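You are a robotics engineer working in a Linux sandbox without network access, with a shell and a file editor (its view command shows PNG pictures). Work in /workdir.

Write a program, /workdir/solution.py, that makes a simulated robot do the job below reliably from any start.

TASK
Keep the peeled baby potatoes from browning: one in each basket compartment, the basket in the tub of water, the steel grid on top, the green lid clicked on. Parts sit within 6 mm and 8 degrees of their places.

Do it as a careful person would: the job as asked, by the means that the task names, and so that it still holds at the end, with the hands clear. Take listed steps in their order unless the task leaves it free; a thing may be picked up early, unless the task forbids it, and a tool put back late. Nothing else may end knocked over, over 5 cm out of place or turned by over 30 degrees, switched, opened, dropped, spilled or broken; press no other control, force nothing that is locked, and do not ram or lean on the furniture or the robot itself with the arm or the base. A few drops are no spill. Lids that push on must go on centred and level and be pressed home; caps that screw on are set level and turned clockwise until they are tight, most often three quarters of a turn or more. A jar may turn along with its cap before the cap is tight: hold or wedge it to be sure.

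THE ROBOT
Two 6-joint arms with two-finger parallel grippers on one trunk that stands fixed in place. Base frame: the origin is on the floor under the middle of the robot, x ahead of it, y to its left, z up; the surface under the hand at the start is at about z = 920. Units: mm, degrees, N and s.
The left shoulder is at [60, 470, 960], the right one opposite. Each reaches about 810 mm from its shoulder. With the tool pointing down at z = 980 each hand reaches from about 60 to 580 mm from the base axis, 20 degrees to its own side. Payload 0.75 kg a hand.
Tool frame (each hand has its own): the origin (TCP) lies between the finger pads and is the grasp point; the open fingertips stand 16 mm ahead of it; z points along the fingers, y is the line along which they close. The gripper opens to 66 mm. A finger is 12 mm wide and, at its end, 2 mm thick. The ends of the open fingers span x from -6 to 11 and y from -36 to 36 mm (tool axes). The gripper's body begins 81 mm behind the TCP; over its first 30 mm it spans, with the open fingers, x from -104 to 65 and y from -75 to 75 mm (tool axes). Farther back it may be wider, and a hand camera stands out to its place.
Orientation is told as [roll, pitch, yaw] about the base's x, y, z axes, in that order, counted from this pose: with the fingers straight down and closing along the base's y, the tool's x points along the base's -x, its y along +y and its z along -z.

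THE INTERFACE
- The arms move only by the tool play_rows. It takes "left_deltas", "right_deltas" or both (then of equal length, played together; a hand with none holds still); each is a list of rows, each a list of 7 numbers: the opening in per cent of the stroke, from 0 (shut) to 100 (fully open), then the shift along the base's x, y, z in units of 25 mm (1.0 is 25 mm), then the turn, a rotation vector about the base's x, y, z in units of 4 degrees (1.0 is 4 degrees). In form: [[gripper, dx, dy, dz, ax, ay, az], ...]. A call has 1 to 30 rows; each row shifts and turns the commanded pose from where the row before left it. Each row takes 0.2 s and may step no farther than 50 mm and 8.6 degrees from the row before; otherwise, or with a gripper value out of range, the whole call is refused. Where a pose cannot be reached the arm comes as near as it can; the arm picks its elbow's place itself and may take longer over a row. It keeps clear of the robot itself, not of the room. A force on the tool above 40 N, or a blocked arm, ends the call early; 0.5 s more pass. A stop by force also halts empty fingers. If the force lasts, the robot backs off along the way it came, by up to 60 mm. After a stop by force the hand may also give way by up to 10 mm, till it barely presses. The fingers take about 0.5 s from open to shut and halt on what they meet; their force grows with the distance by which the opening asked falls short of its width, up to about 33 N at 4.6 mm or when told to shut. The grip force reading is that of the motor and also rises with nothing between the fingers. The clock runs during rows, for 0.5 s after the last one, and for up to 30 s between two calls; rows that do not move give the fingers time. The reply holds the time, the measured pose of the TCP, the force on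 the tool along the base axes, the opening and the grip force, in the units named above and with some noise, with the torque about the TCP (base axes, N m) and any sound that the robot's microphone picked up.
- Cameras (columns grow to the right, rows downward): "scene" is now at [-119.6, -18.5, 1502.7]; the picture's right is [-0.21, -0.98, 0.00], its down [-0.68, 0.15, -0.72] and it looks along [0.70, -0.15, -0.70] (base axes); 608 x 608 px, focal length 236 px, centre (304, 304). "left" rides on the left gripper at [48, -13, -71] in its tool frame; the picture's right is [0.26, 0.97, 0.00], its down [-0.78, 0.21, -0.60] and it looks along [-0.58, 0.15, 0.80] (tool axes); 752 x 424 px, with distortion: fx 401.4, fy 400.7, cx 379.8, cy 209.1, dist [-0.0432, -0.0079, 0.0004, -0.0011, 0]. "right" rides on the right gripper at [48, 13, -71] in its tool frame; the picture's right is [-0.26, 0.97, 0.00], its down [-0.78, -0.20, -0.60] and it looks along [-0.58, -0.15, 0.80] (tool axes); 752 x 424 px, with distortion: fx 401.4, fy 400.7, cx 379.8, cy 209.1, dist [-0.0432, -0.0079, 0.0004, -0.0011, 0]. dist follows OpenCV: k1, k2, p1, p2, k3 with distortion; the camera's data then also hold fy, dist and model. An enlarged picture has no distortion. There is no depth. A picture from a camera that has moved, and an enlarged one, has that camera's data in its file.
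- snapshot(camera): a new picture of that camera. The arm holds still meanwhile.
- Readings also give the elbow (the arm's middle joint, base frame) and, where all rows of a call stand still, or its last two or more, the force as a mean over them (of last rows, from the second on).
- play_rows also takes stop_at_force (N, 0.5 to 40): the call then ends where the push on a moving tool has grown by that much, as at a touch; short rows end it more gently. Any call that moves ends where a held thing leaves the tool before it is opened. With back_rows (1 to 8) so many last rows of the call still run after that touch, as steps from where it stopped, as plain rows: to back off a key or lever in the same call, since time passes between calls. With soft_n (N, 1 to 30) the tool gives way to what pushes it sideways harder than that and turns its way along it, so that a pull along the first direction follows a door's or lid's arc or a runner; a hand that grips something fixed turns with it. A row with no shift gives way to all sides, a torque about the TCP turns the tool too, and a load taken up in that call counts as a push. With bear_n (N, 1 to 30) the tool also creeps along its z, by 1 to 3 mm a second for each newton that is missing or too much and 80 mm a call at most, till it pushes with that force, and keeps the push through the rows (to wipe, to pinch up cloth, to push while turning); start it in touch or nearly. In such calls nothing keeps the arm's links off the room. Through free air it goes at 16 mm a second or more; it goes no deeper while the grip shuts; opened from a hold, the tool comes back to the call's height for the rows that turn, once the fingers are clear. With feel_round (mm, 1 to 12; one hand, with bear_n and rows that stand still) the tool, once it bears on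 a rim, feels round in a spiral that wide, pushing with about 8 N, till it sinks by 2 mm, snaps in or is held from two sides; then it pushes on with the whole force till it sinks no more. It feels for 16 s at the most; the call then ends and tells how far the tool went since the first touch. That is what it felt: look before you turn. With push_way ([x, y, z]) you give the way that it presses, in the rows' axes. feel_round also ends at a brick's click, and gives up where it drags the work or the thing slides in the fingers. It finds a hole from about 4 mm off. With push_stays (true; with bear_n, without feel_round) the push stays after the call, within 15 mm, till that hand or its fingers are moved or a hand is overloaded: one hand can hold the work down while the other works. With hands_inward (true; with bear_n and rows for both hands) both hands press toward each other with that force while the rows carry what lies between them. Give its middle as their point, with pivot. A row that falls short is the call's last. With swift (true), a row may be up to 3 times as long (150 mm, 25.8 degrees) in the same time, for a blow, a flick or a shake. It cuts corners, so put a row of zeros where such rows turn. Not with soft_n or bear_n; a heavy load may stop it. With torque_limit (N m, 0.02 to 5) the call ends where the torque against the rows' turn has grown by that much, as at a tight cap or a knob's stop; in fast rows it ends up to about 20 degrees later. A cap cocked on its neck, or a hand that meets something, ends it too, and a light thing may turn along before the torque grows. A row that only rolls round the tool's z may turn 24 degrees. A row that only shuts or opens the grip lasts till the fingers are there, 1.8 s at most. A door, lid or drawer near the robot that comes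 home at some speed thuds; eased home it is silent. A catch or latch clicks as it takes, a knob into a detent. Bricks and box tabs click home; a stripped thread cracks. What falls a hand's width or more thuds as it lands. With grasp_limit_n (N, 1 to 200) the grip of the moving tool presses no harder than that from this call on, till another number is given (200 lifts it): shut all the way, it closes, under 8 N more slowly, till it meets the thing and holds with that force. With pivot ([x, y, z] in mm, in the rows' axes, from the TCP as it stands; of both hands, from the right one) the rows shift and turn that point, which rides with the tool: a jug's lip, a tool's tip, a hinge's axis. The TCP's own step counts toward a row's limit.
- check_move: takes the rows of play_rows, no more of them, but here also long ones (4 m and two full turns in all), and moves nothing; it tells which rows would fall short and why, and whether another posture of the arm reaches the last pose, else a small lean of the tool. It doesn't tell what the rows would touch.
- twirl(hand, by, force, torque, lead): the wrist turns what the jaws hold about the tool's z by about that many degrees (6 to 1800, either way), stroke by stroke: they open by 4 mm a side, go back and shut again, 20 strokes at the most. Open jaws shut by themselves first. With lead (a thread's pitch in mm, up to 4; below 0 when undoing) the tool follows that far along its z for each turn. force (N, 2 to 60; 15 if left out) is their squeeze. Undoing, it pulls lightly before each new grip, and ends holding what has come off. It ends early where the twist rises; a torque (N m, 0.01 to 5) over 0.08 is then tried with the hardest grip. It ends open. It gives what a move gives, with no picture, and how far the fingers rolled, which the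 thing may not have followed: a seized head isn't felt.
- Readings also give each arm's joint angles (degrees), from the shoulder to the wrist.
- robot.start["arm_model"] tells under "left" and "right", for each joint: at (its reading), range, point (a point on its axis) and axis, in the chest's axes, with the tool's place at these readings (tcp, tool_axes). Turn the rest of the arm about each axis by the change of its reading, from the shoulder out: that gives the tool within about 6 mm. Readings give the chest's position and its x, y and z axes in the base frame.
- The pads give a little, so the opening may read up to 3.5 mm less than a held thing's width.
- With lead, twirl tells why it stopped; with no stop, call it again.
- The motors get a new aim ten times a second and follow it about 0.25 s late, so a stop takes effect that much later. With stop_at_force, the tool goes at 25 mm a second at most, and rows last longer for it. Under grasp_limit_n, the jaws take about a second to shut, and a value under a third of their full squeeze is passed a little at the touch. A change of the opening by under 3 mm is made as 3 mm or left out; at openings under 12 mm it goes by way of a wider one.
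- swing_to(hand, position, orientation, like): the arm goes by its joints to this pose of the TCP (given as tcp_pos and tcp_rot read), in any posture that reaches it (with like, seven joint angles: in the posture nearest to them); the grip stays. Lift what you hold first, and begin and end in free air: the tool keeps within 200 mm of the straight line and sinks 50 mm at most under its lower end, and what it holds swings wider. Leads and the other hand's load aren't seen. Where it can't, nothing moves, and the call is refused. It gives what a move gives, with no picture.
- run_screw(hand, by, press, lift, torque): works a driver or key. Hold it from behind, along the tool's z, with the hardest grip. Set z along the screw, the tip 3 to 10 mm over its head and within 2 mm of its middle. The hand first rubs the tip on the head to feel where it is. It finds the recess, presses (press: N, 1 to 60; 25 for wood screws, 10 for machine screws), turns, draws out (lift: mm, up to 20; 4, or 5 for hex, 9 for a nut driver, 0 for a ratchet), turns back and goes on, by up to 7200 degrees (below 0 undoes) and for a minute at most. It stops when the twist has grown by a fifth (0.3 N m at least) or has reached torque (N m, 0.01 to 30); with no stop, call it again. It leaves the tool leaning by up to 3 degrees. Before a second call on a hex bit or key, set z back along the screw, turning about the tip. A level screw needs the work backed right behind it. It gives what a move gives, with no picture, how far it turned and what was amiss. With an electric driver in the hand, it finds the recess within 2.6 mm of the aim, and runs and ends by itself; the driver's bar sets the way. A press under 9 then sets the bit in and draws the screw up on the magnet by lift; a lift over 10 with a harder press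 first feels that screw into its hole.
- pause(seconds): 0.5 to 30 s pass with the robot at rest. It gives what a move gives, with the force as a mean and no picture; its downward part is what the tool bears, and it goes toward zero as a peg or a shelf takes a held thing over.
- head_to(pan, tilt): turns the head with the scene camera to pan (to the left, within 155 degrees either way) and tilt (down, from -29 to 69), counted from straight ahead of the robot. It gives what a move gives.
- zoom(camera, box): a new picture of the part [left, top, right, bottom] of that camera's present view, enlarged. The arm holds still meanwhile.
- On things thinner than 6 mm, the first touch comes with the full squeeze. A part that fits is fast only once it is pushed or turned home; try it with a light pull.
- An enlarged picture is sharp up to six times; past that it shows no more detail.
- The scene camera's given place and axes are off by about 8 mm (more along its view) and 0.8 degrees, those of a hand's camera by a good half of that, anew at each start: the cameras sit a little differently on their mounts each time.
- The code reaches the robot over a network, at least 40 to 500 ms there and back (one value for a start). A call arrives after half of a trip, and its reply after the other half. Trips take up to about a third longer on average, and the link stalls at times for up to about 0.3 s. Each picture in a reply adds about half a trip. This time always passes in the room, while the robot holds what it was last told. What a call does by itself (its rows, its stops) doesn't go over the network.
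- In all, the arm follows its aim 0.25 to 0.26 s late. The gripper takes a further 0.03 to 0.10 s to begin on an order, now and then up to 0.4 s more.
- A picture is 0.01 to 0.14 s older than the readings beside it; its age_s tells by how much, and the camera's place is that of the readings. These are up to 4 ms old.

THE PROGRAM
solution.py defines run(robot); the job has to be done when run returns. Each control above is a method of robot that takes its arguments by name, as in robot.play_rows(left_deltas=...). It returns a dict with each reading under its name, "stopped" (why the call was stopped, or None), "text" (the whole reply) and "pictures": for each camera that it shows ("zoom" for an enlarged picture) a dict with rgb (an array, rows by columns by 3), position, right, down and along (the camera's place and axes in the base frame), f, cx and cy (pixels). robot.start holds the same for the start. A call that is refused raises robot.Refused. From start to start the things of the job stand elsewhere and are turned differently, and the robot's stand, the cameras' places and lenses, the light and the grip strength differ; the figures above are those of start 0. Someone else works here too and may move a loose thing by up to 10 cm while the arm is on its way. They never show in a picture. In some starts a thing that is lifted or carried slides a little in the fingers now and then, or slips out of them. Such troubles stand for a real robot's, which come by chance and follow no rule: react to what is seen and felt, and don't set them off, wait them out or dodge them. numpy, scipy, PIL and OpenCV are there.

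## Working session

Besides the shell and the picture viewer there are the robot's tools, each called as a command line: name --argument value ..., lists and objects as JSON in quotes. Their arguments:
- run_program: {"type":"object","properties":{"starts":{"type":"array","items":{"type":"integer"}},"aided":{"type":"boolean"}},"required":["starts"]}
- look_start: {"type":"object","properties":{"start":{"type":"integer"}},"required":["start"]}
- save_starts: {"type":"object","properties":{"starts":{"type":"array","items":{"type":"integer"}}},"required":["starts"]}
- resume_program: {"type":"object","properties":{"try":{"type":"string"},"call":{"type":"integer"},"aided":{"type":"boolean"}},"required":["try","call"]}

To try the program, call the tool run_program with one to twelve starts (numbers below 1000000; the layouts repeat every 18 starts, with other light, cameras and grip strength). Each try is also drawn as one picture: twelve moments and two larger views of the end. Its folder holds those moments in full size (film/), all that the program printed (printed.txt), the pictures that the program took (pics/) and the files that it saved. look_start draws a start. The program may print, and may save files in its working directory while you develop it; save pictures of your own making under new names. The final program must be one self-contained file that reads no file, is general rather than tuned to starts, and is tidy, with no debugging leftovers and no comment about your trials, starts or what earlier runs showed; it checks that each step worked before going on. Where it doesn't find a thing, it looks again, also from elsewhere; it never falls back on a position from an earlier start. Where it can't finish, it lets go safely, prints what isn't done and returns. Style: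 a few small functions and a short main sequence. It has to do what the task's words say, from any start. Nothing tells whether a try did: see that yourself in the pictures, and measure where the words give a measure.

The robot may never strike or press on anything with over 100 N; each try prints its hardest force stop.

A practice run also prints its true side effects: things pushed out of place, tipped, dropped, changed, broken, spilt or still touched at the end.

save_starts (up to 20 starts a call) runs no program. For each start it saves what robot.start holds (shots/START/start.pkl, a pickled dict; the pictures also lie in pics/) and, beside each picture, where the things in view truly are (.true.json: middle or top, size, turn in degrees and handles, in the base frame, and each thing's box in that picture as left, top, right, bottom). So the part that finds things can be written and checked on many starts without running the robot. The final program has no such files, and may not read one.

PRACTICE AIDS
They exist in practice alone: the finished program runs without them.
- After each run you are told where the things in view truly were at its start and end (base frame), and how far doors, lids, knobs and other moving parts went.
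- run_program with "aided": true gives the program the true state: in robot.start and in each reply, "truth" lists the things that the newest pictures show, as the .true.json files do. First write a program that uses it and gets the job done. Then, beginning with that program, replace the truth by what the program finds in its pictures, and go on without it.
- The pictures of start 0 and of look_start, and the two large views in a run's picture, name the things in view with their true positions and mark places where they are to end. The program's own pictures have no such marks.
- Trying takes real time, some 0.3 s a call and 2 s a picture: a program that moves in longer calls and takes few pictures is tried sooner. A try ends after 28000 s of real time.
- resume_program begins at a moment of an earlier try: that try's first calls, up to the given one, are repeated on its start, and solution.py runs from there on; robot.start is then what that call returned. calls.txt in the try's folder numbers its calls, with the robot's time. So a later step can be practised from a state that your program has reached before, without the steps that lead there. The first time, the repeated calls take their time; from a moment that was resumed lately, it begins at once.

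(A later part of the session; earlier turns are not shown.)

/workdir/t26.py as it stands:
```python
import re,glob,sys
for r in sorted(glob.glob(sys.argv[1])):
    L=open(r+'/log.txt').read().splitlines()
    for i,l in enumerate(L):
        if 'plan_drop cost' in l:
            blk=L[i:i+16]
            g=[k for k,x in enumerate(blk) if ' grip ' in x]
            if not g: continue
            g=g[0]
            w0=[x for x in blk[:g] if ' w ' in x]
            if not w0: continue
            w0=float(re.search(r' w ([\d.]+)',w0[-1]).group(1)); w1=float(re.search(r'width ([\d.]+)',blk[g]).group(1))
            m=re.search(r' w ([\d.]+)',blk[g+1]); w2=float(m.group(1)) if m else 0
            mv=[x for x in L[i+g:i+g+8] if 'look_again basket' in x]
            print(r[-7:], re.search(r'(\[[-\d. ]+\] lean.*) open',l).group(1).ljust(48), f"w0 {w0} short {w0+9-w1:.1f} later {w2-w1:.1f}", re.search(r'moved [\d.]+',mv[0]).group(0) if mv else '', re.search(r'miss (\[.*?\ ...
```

```bash
cd /workdir; python3 t26.py 'runs/012_*'; grep -E "reset_aim|swing|settle" runs/012_start86/log.txt | cut -c1-190 | sed -n '1,4p;20,50p'; sed -n '/free_compartments \[\]/,$p' runs/012_start86/log.txt | grep -v -E "sight rim|look_again tub|settle.*\(0 calls" | cut -c1-190
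```

```text
start77 [31.3 32.5 49.8] lean 0 to 0 x 45                w0 35.9 short 1.1 later 0.0 moved 0.7 [ 0.1  1.  -0.6 -0.   0.2  0.1]
start77 [-30.5 -31.6  56.7] lean 8 to -135 x 45          w0 36.7 short 0.8 later 0.0 moved 0.9 [-0.2  0.2  0.5 -0.1 -0.2 -0.1]
start77 [ 31.1 -30.8  56.9] lean 0 to 0 x -45            w0 37.2 short 1.1 later 0.0 moved 0.1 [-0.8  0.1 -2.1  0.1  0.2 -0.3]
start77 [-31.3  31.7  54.9] lean 16 to -45 x 135         w0 39.2 short 1.1 later 0.0 moved 0.2 [-0.5 -0.1  0.5 -0.1 -0.   0.1]
start86 [ 29.3 -30.9  57.7] lean 16 to -45 x 135         w0 38.8 short 0.9 later 0.0 moved 0.7 [-0.1 -0.4  1.   0.   0.   0. ]
start86 [-32.1 -30.4  56. ] lean 0 to 0 x -120           w0 38.1 short 0.9 later 0.0 moved 1.3 [-0.1 -0.6  1.3 -0.1  0.1 -0.2]
start86 [-30.6  31.4  57.2] lean 0 to 0 x -45            w0 35.3 short 0.9 later 0.0 moved 0.2 [ 0.2 -0.6  1.5 -0.  -0.2 -0.1]
start86 [30.8 30.2 57.7] lean 16 to 45 x -135            w0 37.1 short 1.0 later 0.0 moved 0.1 [ 0.5  1.  -1.6  0.1 -0.   0.5]
[1 5s] swing left [ 300.  517. 1160.] lean 0 to 0 x 180 q [ 12. -18.  89.  -1. 110.  12.] miss [-0.3  0.1 -5.1  0.7  0.4  0.2] (1 calls 3.3s)
[2 6s] reset_aim left lead [-0.3 -0.2  0.1  0.2 -0.3 -0.4] (1 calls 0.5s)
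[3 12s] swing right [ 300. -517. 1160.] lean 0 to 0 x 180 q [-13. -18.  88.   1. 110. -12.] miss [ 1.5  2.2 -8.  -1.1  0.4 -0.1] (1 calls 4.1s)
[4 12s] reset_aim right lead [ 0.1 -0.2 -0.1 -0.  -0.1  0.1] (1 calls 0.7s)
[51 115s] settle left miss [-0.9 -1.8 -1.1 -0.2 -0.1 -0.3] trim [0. 0. 0. 0. 0. 0.] (0 calls 0.0s)
[58 121s] settle left miss [ 1.   0.4 -0.1 -0.3 -0.3 -0. ] trim [ 0.   0.2  0.2 -0.2 -0.1  0.3] (0 calls 0.0s)
[63 130s] swing left [ 606.1  296.5 1033.4] lean 16 to -44 x 136 q [-16.  34.  45.  -6.  86.  30.] miss [ 1.5 -2.8 -2.3 -0.1  0.1 -0. ] (1 calls 3.7s)
[64 131s] settle left miss [-0.5 -1.  -0.9 -0.1  0.2 -0.2] trim [-0.1  0.5 -0.6 -0.   0.1 -0.1] (1 calls 1.1s)
[65 131s] settle left miss [-0.5 -1.  -0.9 -0.1  0.3 -0.2] trim [-0.1  0.5 -0.6 -0.   0.1 -0.1] (0 calls 0.0s)
[73 140s] settle left miss [-0.1 -0.4  1.   0.   0.   0. ] trim [-0.1  0.   0.5 -0.2 -0.6  0.1] (1 calls 1.0s)
[80 151s] swing left [ 300.  517. 1160.] lean 0 to 0 x 180 q [  9. -20.  91.   1. 109.  12.] miss [-1.5  1.2 -2.8 -0.1  0.1  0.4] (1 calls 3.7s)
[86 160s] swing left [ 459.2  258.2 1013.7] lean 5 to -158 x 22 q [-28.  19.  72.  -2.  92. 132.] miss [-0.2 -1.1 -2.4 -0.2 -0.1 -0.2] (2 calls 5.6s)
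[86 160s] settle left miss [-0.2 -1.1 -2.4 -0.2 -0.1 -0.2] trim [0. 0. 0. 0. 0. 0.] (0 calls 0.0s)
[93 166s] settle left miss [-0.8  0.3  0.5 -0.1  0.1  0.1] trim [-0.   0.5 -0.2 -0.2 -0.1  0.3] (0 calls 0.0s)
[99 182s] swing left [ 543.9  295.9 1032.1] lean 0 to -16 x -120 q [-21.  33.  47.   1. 100. -79.] miss [ 0.   2.3 -3.3  0.2  0.1  0.3] (2 calls 12.2s)
[99 182s] settle left miss [ 0.   2.3 -3.3  0.2  0.1  0.3] trim [0. 0. 0. 0. 0. 0.] (0 calls 0.0s)
[101 184s] settle left miss [ 0.6  0.9  0.7 -0.  -0.1  0. ] trim [ 0.1 -0.2  0.8  0.1 -0.5 -0.1] (1 calls 2.3s)
[108 190s] settle left miss [-0.1 -0.6  1.3 -0.1  0.1 -0.2] trim [-0.   0.1  0.4 -0.  -0.5 -0.2] (0 calls 0.0s)
[115 201s] swing left [ 300.  517. 1160.] lean 0 to 0 x 180 q [  9. -21.  92.   1. 109.  11.] miss [-0.3  2.6 -1.  -0.1  0.  -0.1] (1 calls 5.4s)
[121 212s] swing left [ 435.3  198.  1014. ] lean 0 to 0 x -0 q [-38.  20.  72.   1.  89. 144.] miss [ 0.5  0.1 -1.5 -0.  -0.  -0. ] (2 calls 6.9s)
[121 212s] settle left miss [ 0.5  0.1 -1.5 -0.  -0.  -0. ] trim [0. 0. 0. 0. 0. 0.] (0 calls 0.0s)
[128 217s] settle left miss [-1.   0.1 -0.2 -0.2 -0.1  0. ] trim [ 0.   0.5 -0.1 -0.1  0.   0.2] (0 calls 0.0s)
[135 238s] swing left [ 543.8  356.7 1031.3] lean 0 to -18 x -45 q [ -15.   27.   57.    1.   95. -147.] miss [ 0.6  0.2 -1.5  0.1  0.4  0.4] (3 calls 19.2s)
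[135 238s] settle left miss [ 0.6  0.2 -1.5  0.1  0.4  0.4] trim [0. 0. 0. 0. 0. 0.] (0 calls 0.0s)
[136 238s] settle left miss [ 0.8  0.4 -1.5  0.1  0.4  0.4] trim [0. 0. 0. 0. 0. 0.] (0 calls 0.0s)
[145 247s] settle left miss [ 0.2 -0.6  1.5 -0.  -0.2 -0.1] trim [-0.   0.  -0.2  0.   0.4 -0.1] (2 calls 2.5s)
[152 259s] swing left [ 300.  517. 1160.] lean 0 to 0 x 180 q [ 10. -20.  91.   1. 109.  12.] miss [-1.3  0.5 -1.8  0.1 -0.1  0.1] (1 calls 5.2s)
[157 267s] swing left [ 441.1   94.  1013.7] lean 5 to -76 x 104 q [-45.  35.  46.  -1.  94.  32.] miss [-0.2  0.5 -2.7 -0.3 -0.1 -0.1] (1 calls 7.4s)
[157 267s] settle left miss [-0.2  0.5 -2.7 -0.3 -0.1 -0.1] trim [0. 0. 0. 0. 0. 0.] (0 calls 0.0s)
[166 275s] settle left miss [ 0.9  0.5  1.  -0.1 -0.1  0.1] trim [ 0.1 -0.2  1.  -0.1 -0.6 -0. ] (2 calls 1.7s)
[171 287s] swing left [ 605.3  355.5 1033.7] lean 16 to 45 x -135 q [-18.  36.  41.  15.  94. -59.] miss [ 1.6  2.1 -6.9  0.3  0.5  0.4] (1 calls 5.9s)
[172 288s] settle left miss [ 1.   0.9  3.  -0.  -0.4  0. ] trim [ 0.1  0.4  0.2  0.1 -0.2 -0.2] (1 calls 0.9s)
[174 289s] settle left miss [ 0.1  0.4  2.5 -0.2 -0.4  0.1] trim [ 0.2  0.4 -0.1  0.2 -0.2 -0.1] (1 calls 2.7s)
[180 295s] settle left miss [ 0.5  1.  -1.6  0.1 -0.   0.5] trim [ 0.1 -0.2  0.9  0.1 -0.8  0. ] (0 calls 0.0s)
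[187 306s] swing left [ 300.  517. 1160.] lean 0 to 0 x 180 q [  9. -20.  92.   2. 109.  11.] miss [-2.9  0.8 -0.7 -0.3 -0.   0.1] (1 calls 4.4s)
[189 306s] free_compartments [] (2 calls 2.9s)
[191 306s] find_post None [574.7 325.3 919.9] tilt 0.1 yaw -0 tub [506.4 -36.4 920.1] truth [(565, 321, 963, 0)] [] (2 calls 2.0s)
[192 306s] sight basket match 0.35 [576.  326.  919.1] tilt 0.2 yaw -0 off [ 1.4  0.6 -0.9 -0.  -0.1 -0. ] sd [1.5 0.8 1.1 0.2 0.2] truth [(565, 321, 963, 0)] (0 calls 0.1s)
[192 306s] look_again basket moved 0.3 [574.9 325.5 919.9] tilt 0.1 yaw -0 (1 calls 1.3s)
[193 306s] free_compartments [] (2 calls 2.8s)
[194 306s] plan_step cost 3.6 left [-2.5  4.3 77.4] lean 55 to -60 x -60 open 44 end [506.3 -36.4 926. ] tilt 0.0 yaw -0 (0 calls 0.2s)
[195 314s] swing left [ 545.7  375.9 1034.6] lean 55 to -60 x -60 q [  6.  10.  99. -58.  60. -85.] miss [ 0.8 -1.4 -1.7 -0.1  0.5  0.3] (1 calls 5.2s)
[196 314s] sight basket match 0.38 [576.5 324.5 921.1] tilt 0.2 yaw -0 off [ 1.6 -1.   1.2 -0.2  0.1 -0.3] sd [0.4 0.5 0.5 0.3 0.3] truth [(565, 321, 963, 0)] (0 calls 0.1s)
[202 321s] glide left [574.  329.  998.6] lean 55 to -60 x -60 miss [-0.2  1.4  1.   0.1  0.1 -0.2] w 43.0 (6 calls 6.1s)
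[204 323s] settle left miss [-0.7  0.9  0.7 -0.1  0.  -0.2] trim [ 0.  -0.   0.5 -0.2 -0.1  0.2] (2 calls 2.5s)
[205 324s] grip left width 12.9 (1 calls 2.9s)
[205 324s] grasp cost 3.6 left [-2.5  4.3 77.4] lean 55 to -60 x -60 open 44 end [506.3 -36.4 926. ] tilt 0.0 yaw -0 held [-60.4  -0.7  47.1] (9 calls 11.5s)
[206 325s] glide left [ 573.8  327.7 1022.6] lean 55 to -60 x -60 miss [ 1.3 -0.3  6.8 -0.  -0.7  0.2] w 12.9 (1 calls 2.2s)
[207 327s] glide left [ 569.2  303.6 1022.6] lean 55 to -60 x -60 miss [ 0.9 -1.4  2.5 -0.2 -0.7  0.3] w 12.9 (1 calls 2.0s)
[208 328s] glide left [ 564.6  279.6 1022.6] lean 55 to -60 x -60 miss [-1.1 -0.9  1.1 -0.1  0.1 -0.1] w 12.9 (1 calls 2.4s)
[210 331s] glide left [ 559.9  255.6 1044.5] lean 55 to -60 x -60 miss [-0.5 -0.7  1.1 -0.  -0.2 -0. ] w 12.9 (2 calls 5.3s)
[211 332s] glide left [ 555.3  231.5 1044.5] lean 55 to -60 x -60 miss [-1.7 -1.4 -2.5 -0.   0.6  0. ] w 12.9 (1 calls 2.8s)
[212 333s] glide left [ 550.7  207.5 1044.5] lean 55 to -60 x -60 miss [ 2.   2.2 -3.2  0.2  0.5  0.1] w 12.9 (1 calls 2.4s)
[213 335s] glide left [ 546.   183.4 1044.5] lean 55 to -60 x -60 miss [ 1.7 -0.2 -0.4  0.2 -0.3  0.2] w 12.9 (1 calls 2.2s)
[215 337s] glide left [ 541.4  159.4 1067.6] lean 55 to -60 x -60 miss [-0.7  0.1 -0.4 -0.1  0.1 -0.4] w 12.9 (2 calls 4.2s)
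[217 340s] glide left [ 536.8  135.3 1116.6] lean 55 to -60 x -60 miss [ 0.4  0.6 -0.9  0.2  0.2  0. ] w 12.9 (2 calls 4.8s)
[218 342s] glide left [ 532.1  111.3 1116.6] lean 55 to -60 x -60 miss [ 0.9 -0.5  0.1 -0.1 -0.1  0.4] w 12.9 (1 calls 2.3s)
[219 343s] glide left [ 527.5   87.2 1116.6] lean 55 to -60 x -60 miss [ 0.8 -0.6  0.2 -0.  -0.2  0.1] w 12.9 (1 calls 2.4s)
[220 344s] glide left [ 522.9   63.2 1116.6] lean 55 to -60 x -60 miss [ 0.4 -0.6  0.4 -0.2 -0.1 -0.1] w 12.9 (1 calls 2.3s)
[221 346s] glide left [ 518.2   39.2 1116.6] lean 55 to -60 x -60 miss [-0.6  1.1 -1.2  0.3 -0.  -0.1] w 12.9 (1 calls 2.2s)
[222 347s] glide left [ 513.6   15.1 1116.6] lean 55 to -60 x -60 miss [-0.6  0.9 -0.1  0.2 -0.  -0.1] w 12.9 (1 calls 2.2s)
[223 348s] glide left [ 509.    -8.9 1116.6] lean 55 to -60 x -60 miss [ 0.6  0.3 -1.4 -0.  -0.  -0. ] w 12.9 (1 calls 2.0s)
[224 350s] glide left [ 504.3  -33.  1116.6] lean 55 to -60 x -60 miss [ 0.9  1.1  1.1 -0.1 -0.1 -0. ] w 12.9 (1 calls 2.0s)
[228 353s] settle left miss [-0.1 -0.2 -0.4  0.1  0.1  0.1] trim [ 0.1 -0.5  0.4  0.  -0.4 -0.1] (3 calls 4.9s)
[229 353s] sight basket match 0.26 [ 508.2  -37.  1038.5] tilt 0.7 yaw -0 off [ 1.7 -0.7 -2.  -0.1 -0.6 -0. ] sd [1.5 0.6 1.1 0.4 0.2] truth [(495, -41, 1082, 1)] (0 calls 0.1s)
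[232 356s] settle left miss [-0.3 -0.7 -0.  -0.   0.1 -0.2] trim [ 0.  -0.1 -0.1 -0.3 -0.1 -0.1] (3 calls 4.6s)
[233 356s] sight basket match 0.26 [ 506.8  -36.  1040. ] tilt 0.1 yaw 0 off [ 0.2 -0.3 -0.2 -0.1  0.  -0.1] sd [1.6 0.6 1.1 0.3 0.2] truth [(494, -40, 1084, 0)] (0 calls 0.1s)
[233 356s] line_up miss [-0.5 -0.4  0.1  0.1  0.  -0.1] (8 calls 11.4s)
[235 358s] glide left [ 503.2  -32.3 1101.7] lean 55 to -60 x -60 miss [ 0.2  1.   1.4 -0.1 -0.1  0.6] w 12.9 (2 calls 2.7s)
[243 366s] settle left miss [-0.6 -0.5 -2.4  0.2  0.  -0.3] trim [-0.3 -0.1 -0.4  0.4 -0.1 -0.7] (8 calls 12.9s)
[255 377s] glide left [ 503.2  -32.3 1004.7] lean 55 to -60 x -60 miss [-1.8 -0.6 -0.4 -0.2  0.  -0.3] w 12.9 (12 calls 21.6s)
[256 378s] settle left miss [-0.2 -0.4  0.5 -0.1 -0.1  0.2] trim [-0.2  0.4 -0.7  0.2  0.4 -0.5] (1 calls 2.2s)
[257 380s] grip left width 26.9 (1 calls 3.9s)
[263 386s] glide left [ 477.    13.9 1069.5] lean 54 to -60 x -60 miss [-0.3  1.2  0.5 -0.2 -0.   0. ] w 26.9 (6 calls 8.3s)
[265 394s] swing left [ 300.  517. 1160.] lean 0 to 0 x 180 q [  9. -20.  92.   1. 109.  11.] miss [-1.6  2.9 -0.8  0.  -0.2  0.1] (2 calls 6.5s)
[267 394s] find_post 0.6498334497932541 [505.6 -35.2 926. ] tilt 0.0 yaw -3 tub [506.5 -36.3 920. ] truth [(494, -39, 969, 0)] [] (2 calls 2.0s)
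[269 394s] find_post 0.6215728128040843 [505.5 -35.2 926. ] tilt 0.0 yaw -3 tub [506.5 -36.4 920. ] truth [(494, -39, 969, 0)] [] (2 calls 2.1s)
[269 394s] hub_is_on False (0 calls 0.0s)
[270 394s] sight grid match 0.81 [594.  158.5 920.9] tilt 0.0 yaw 0 off [-1.3 -0.3  0.9 -0.1  0.   0. ] sd [1.6 0.5 1.3 0.2 0.2] truth [(585, 154, 934, 0)] (0 calls 0.0s)
[270 394s] look_again grid moved 0.6 [594.8 158.6 920.3] tilt 0.0 yaw -0 (1 calls 1.0s)
[270 394s] plan_step cost 3.3 left [-0.7  4.2 23.2] lean 45 to -80 x -80 open 56 end [505.5 -35.2 975.6] tilt 0.0 yaw 15 (0 calls 0.1s)
[271 401s] swing left [586.  208.  989.5] lean 45 to -80 x -80 q [ -15.   32.   67.  -43.   66. -100.] miss [-0.1 -1.7 -3.6 -0.2  0.3  0.2] (1 calls 4.6s)
[272 401s] sight grid match 0.80 [595.8 158.2 920.6] tilt 0.5 yaw -0 off [ 1.1 -0.4  0.3 -0.5  0.2 -0. ] sd [0.4 0.4 0.5 0.4 0.4] truth [(585, 154, 934, 0)] (0 calls 0.1s)
[278 407s] glide left [595.1 162.5 943.8] lean 45 to -80 x -80 miss [ 0.9 -0.2  0.4 -0.1  0.  -0. ] w 56.0 (6 calls 5.9s)
[279 408s] grip left width 24.5 (1 calls 2.3s)
[279 408s] grasp cost 3.3 left [-0.7  4.2 23.2] lean 45 to -80 x -80 open 56 end [505.5 -35.2 975.6] tilt 0.0 yaw 15 held [-13.5  -0.3  18.8] (7 calls 8.2s)
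[280 409s] glide left [595.  162.1 968.4] lean 45 to -80 x -80 miss [ 0.3 -0.4  4.7  0.1 -0.2 -0.3] w 24.5 (1 calls 2.3s)
[282 412s] glide left [ 584.9  140.5 1015.3] lean 45 to -78 x -78 miss [-1.   0.7  1.7  0.  -0.4 -0.1] w 24.5 (2 calls 3.4s)
[284 415s] glide left [ 574.7  119.  1062.8] lean 45 to -77 x -76 miss [ 1.1 -1.9  0.5  0.2  0.  -0.1] w 24.5 (2 calls 5.4s)
[285 416s] glide left [ 564.6   97.5 1062.8] lean 45 to -75 x -75 miss [ 1.6  2.3 -2.5  0.   0.1  0.2] w 24.5 (1 calls 3.4s)
[286 418s] glide left [ 554.5   75.9 1062.8] lean 45 to -73 x -73 miss [ 0.5 -0.9  0.  -0.2 -0.   0.3] w 24.5 (1 calls 2.5s)
[287 419s] glide left [ 544.4   54.4 1062.8] lean 45 to -72 x -71 miss [ 0.4 -0.7  1.   0.1 -0.1  0.3] w 24.5 (1 calls 1.9s)
[288 420s] glide left [ 534.3   32.8 1062.8] lean 45 to -70 x -70 miss [-1.1  1.6 -0.9  0.1  0.1 -0.2] w 24.5 (1 calls 2.1s)
[289 422s] glide left [ 524.2   11.3 1062.8] lean 45 to -68 x -68 miss [-0.1 -1.   1.3  0.  -0.2  0. ] w 24.5 (1 calls 2.1s)
[290 423s] glide left [ 514.   -10.2 1062.8] lean 45 to -67 x -66 miss [ 0.3 -1.4 -0.7  0.1  0.  -0.2] w 24.5 (1 calls 2.2s)
[291 424s] glide left [ 503.9  -31.8 1062.8] lean 45 to -65 x -65 miss [ 0.4  0.5 -1.  -0.   0.1 -0. ] w 24.5 (1 calls 2.4s)
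[293 424s] sight grid match 0.56 [ 504.   -36.2 1041.3] tilt 0.2 yaw 15 off [-1.2 -0.6  0.3 -0.1 -0.1 -0. ] sd [1.8 0.5 1.4 0.5 0.3] truth [(495, -40, 1054, 0)] (0 calls 0.1s)
[293 424s] line_up miss [ 1.6  1.  -1.3  0.   0.2 -0. ] (1 calls 1.2s)
[296 428s] glide left [ 505.2  -31.3 1045.5] lean 45 to -65 x -65 miss [ 1.8  0.5  3.4 -0.4 -0.1  0.2] w 24.5 (3 calls 5.4s)
[298 430s] settle left miss [-0.2  0.1  0.5  0.1  0.1  0.2] trim [ 0.1 -0.  -0.1 -0.1 -0.2 -0. ] (2 calls 3.3s)
[304 435s] glide left [505.2 -31.3 998.1] lean 45 to -65 x -65 miss [-0.7  0.2 -3.2  0.1  0.4  0.3] w 24.1 (6 calls 16.0s)
[307 438s] settle left miss [-1.   0.3 -1.8  0.4  0.1 -0.2] trim [-0.3 -0.1  0.3  0.4  0.2 -0.3] (3 calls 14.1s)
[308 439s] grip left width 38.1 (1 calls 4.0s)
[314 446s] glide left [ 486.    10.8 1063.8] lean 45 to -65 x -65 miss [-0.7 -1.1  0.6 -0.  -0.1 -0.1] w 38.1 (6 calls 24.0s)
[316 454s] swing left [ 300.  517. 1160.] lean 0 to 0 x 180 q [ 10. -20.  91.   1. 109.  12.] miss [-1.7 -0.1 -1.6  0.  -0.1  0.2] (2 calls 15.9s)
[318 454s] find_post 0.565584907293996 [506.7 -32.9 926. ] tilt 0.0 yaw -3 tub [505.1 -34.8 920. ] truth [(495, -37, 969, 0)] [] (2 calls 5.0s)
[318 454s] hub_is_on True (0 calls 0.0s)
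[319 454s] sight lid match 0.87 [ 472.7 -264.3  920.1] tilt 0.0 yaw -0 off [-0.1  0.   0.1  0.   0.  -0. ] sd [1.2 0.7 1.2 0.2 0.2] truth [(461, -268, 938, 0)] (0 calls 0.1s)
[319 454s] look_again lid moved 0.0 [ 472.7 -264.3  920. ] tilt 0.0 yaw -0 (1 calls 2.3s)
[320 454s] plan_step cost 1.4 right [-2.6 -2.2 29.9] lean 35 to 40 x -140 open 62 end [ 505.1  -34.7 1013. ] tilt 0.0 yaw -0 (0 calls 0.2s)
[321 459s] swing right [ 441.6 -290.5 1003.2] lean 35 to 40 x -140 q [ 20.  -8. 116.  17.  40. -32.] miss [-0.6  1.3 -1.8 -0.1  0.   0.1] (1 calls 7.4s)
[322 459s] sight lid match 0.78 [ 473.6 -265.4  919.1] tilt 0.4 yaw -0 off [ 0.8 -1.  -0.9  0.2 -0.3  0. ] sd [0.7 0.5 0.5 0.2 0.3] truth [(461, -268, 938, 0)] (0 calls 0.1s)
[328 465s] glide right [ 470.8 -267.7  949.1] lean 35 to 40 x -140 miss [-0.1 -0.5  0.5  0.1 -0.1 -0.1] w 61.9 (6 calls 10.1s)
[329 466s] grip right width 28.7 (1 calls 3.9s)
[329 466s] grasp cost 1.4 right [-2.6 -2.2 29.9] lean 35 to 40 x -140 open 62 end [ 505.1  -34.7 1013. ] tilt 0.0 yaw -0 held [15.  -0.3 25.8] (7 calls 14.1s)
[330 468s] glide right [ 471.3 -266.9  976.6] lean 35 to 40 x -140 miss [ 0.9 -1.   4.3 -0.1 -0.2 -0.3] w 28.0 (1 calls 3.2s)
[332 470s] glide right [ 474.5 -243.8 1023.2] lean 35 to 40 x -140 miss [-0.6  0.6  0.6  0.   0.   0.1] w 28.0 (2 calls 6.1s)
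[334 473s] glide right [ 477.7 -220.7 1069.7] lean 35 to 40 x -140 miss [ 0.   0.4 -0.5 -0.2  0.2 -0.1] w 28.0 (2 calls 7.0s)
[335 475s] glide right [ 480.9 -197.7 1069.7] lean 35 to 40 x -140 miss [ 1.8  0.5  0.1 -0.   0.   0.2] w 28.0 (1 calls 2.8s)
[336 476s] glide right [ 484.  -174.6 1069.7] lean 35 to 40 x -140 miss [-0.  -1.2  0.3  0.1  0.   0. ] w 28.0 (1 calls 3.3s)
[337 478s] glide right [ 487.2 -151.6 1069.7] lean 35 to 40 x -140 miss [-0.2  0.5 -1.  -0.1 -0.  -0.1] w 28.0 (1 calls 3.7s)
[338 479s] glide right [ 490.4 -128.5 1069.7] lean 35 to 40 x -140 miss [ 0.9 -0.6 -0.1 -0.  -0.1  0. ] w 28.0 (1 calls 3.2s)
[339 480s] glide right [ 493.6 -105.5 1069.7] lean 35 to 40 x -140 miss [-0.1  0.6  0.7 -0.  -0.2 -0. ] w 28.0 (1 calls 3.1s)
[340 482s] glide right [ 496.8  -82.4 1069.7] lean 35 to 40 x -140 miss [-0.2  0.1 -0.2  0.  -0.1 -0.2] w 28.0 (1 calls 3.3s)
[341 483s] glide right [ 500.   -59.4 1069.7] lean 35 to 40 x -140 miss [-0.7 -0.7  1.1  0.  -0.1  0.3] w 28.0 (1 calls 2.6s)
[342 484s] glide right [ 503.2  -36.3 1069.7] lean 35 to 40 x -140 miss [-0.6 -0.4  0.2  0.2  0.1  0.2] w 28.0 (1 calls 2.6s)
[344 484s] sight lid match 0.95 [ 500.6  -38.  1039.6] tilt 0.7 yaw -0 off [-5.2 -3.5 -0.2 -0.2 -0.5  0. ] sd [1.4 0.5 1.2 0.3 0.3] truth [(489, -42, 1058, 1)] (0 calls 0.1s)
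[349 489s] settle right miss [-0.1  0.2  0.7 -0.  -0.2 -0. ] trim [-0.2 -0.4 -0.2 -0.1  0.1 -0.1] (5 calls 10.8s)
[350 489s] sight lid match 0.94 [ 505.1  -34.7 1038.9] tilt 0.2 yaw 0 off [ 0.   0.1 -0.3  0.1  0.   0. ] sd [1.4 0.4 1.1 0.3 0.3] truth [(493, -39, 1057, 0)] (0 calls 0.1s)
[350 489s] line_up miss [-0.   0.   1.  -0.1 -0.2 -0. ] (7 calls 14.2s)
[352 491s] glide right [ 508.6  -32.9 1053.3] lean 35 to 41 x -140 miss [ 0.4  0.3 -0.4  0.3 -0.1  0. ] w 28.0 (2 calls 4.8s)
[354 493s] glide right [ 508.6  -32.9 1043.3] lean 35 to 41 x -140 miss [ 0.3  0.3 -2.9 -0.1  0.1  0.2] w 28.0 (2 calls 8.6s)
[355 494s] settle right miss [-0.4 -0.6 -1.1 -0.3  0.3 -0.3] trim [-0.2 -0.  -0.4  0.3 -0.1 -0.4] (1 calls 3.8s)
[356 496s] grip right width 42.0 (1 calls 5.4s)
[357 497s] TEXT heard: snap
[361 501s] glide right [ 481.4  -57.9 1109.2] lean 35 to 41 x -140 miss [ 0.5  0.1  0.2 -0.2 -0.2 -0.2] w 42.0 (5 calls 7.6s)
[362 508s] swing right [ 300. -517. 1160.] lean 0 to 0 x 180 q [-11. -21.  91.  -1. 110. -13.] miss [-0.4  0.6  0.7 -0.  -0.1 -0.2] (1 calls 5.9s)
[363 508s] sight lid match 0.75 [ 505.7  -34.7 1013.5] tilt 0.2 yaw 0 off [ 0.  -0.7 -0.6 -0.3  0.2 -0. ] sd [1.5 0.4 1.2 0.2 0.2] truth [(493, -38, 1032, 0)] (0 calls 0.1s)
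[363 508s] look_again lid moved 0.9 [ 505.7  -34.7 1013.5] tilt 0.2 yaw 0 (1 calls 1.7s)
[363 508s] plan_press cost 7.9 left [-6.6  7.9 48.3] lean 40 to -50 x 130 open 0 end None (0 calls 0.0s)
[363 508s] plan_press cost 4.1 right [-6.1 -5.1 49.9] lean 30 to 40 x -140 open 0 end None (0 calls 0.0s)
[364 514s] swing right [ 474.5  -60.9 1119.5] lean 30 to 40 x -140 q [46. 27. 45. -4. 79.  5.] miss [-0.1  2.  -1.1  0.  -0.1  0. ] (1 calls 8.1s)
[369 519s] glide right [ 499.5  -39.9 1071.3] lean 30 to 40 x -140 miss [-0.3  0.4 -2.1 -0.1  0.4  0.1] w 0.0 (5 calls 6.2s)
[373 523s] settle right miss [-0.2 -0.5 -1.  -0.  -0.1  0.1] trim [ 0.   0.6 -0.9  0.1  0.4 -0.1] (4 calls 10.9s)
[376 526s] glide right [ 499.5  -39.9 1063.3] lean 30 to 40 x -140 miss [-0.5 -0.1 -5.3 -0.5  0.7 -0.1] w 0.0 (3 calls 9.2s)
[377 528s] press 5 N [ 500.1  -39.7 1068.5] lean 31 to 40 x -139 lead [ 0.   0.8  0.3  0.1  0.7 -0. ] force [ 2.9  2.8 15.1] (1 calls 6.7s)
[378 529s] press 9 N [ 500.   -39.8 1068.4] lean 31 to 40 x -139 lead [-0.   1.4  0.7  0.1  0.9 -0. ] force [ 4.4  4.1 20.1] (1 calls 6.4s)
[379 531s] press 13 N [ 500.1  -39.8 1068.3] lean 31 to 40 x -139 lead [0.  1.9 1.2 0.1 1.3 0. ] force [ 5.   4.7 25.1] (1 calls 5.8s)
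[380 532s] press 17 N [ 500.   -39.9 1068.3] lean 31 to 40 x -139 lead [0.  2.4 1.8 0.2 1.5 0. ] force [ 0.9  1.2 24.3] (1 calls 5.9s)
[385 538s] glide right [ 474.5  -61.5 1133.3] lean 31 to 40 x -139 miss [-0.2 -0.3  1.5 -0.   0.1 -0.2] w 0.0 (5 calls 11.6s)
[386 545s] swing right [ 300. -517. 1160.] lean 0 to 0 x 180 q [-11. -20.  91.  -1. 110. -12.] miss [-2.   0.4 -0.5  0.1  0.   0. ] (1 calls 7.7s)
[387 545s] sight lid match 0.75 [ 505.2  -34.8 1013.8] tilt 0.2 yaw 0 off [-0.5 -0.1  0.3  0.  -0.   0. ] sd [1.4 0.4 1.1 0.2 0.2] truth [(493, -38, 1032, 0)] (0 calls 0.2s)
[387 545s] look_again lid moved 0.6 [ 505.2  -34.8 1013.8] tilt 0.2 yaw 0 (1 calls 2.2s)
[387 545s] PRINT Done: the potatoes are under water, under the grid and the lid.
[387 545s] RSS MB 253 cpu 28.050351784
```

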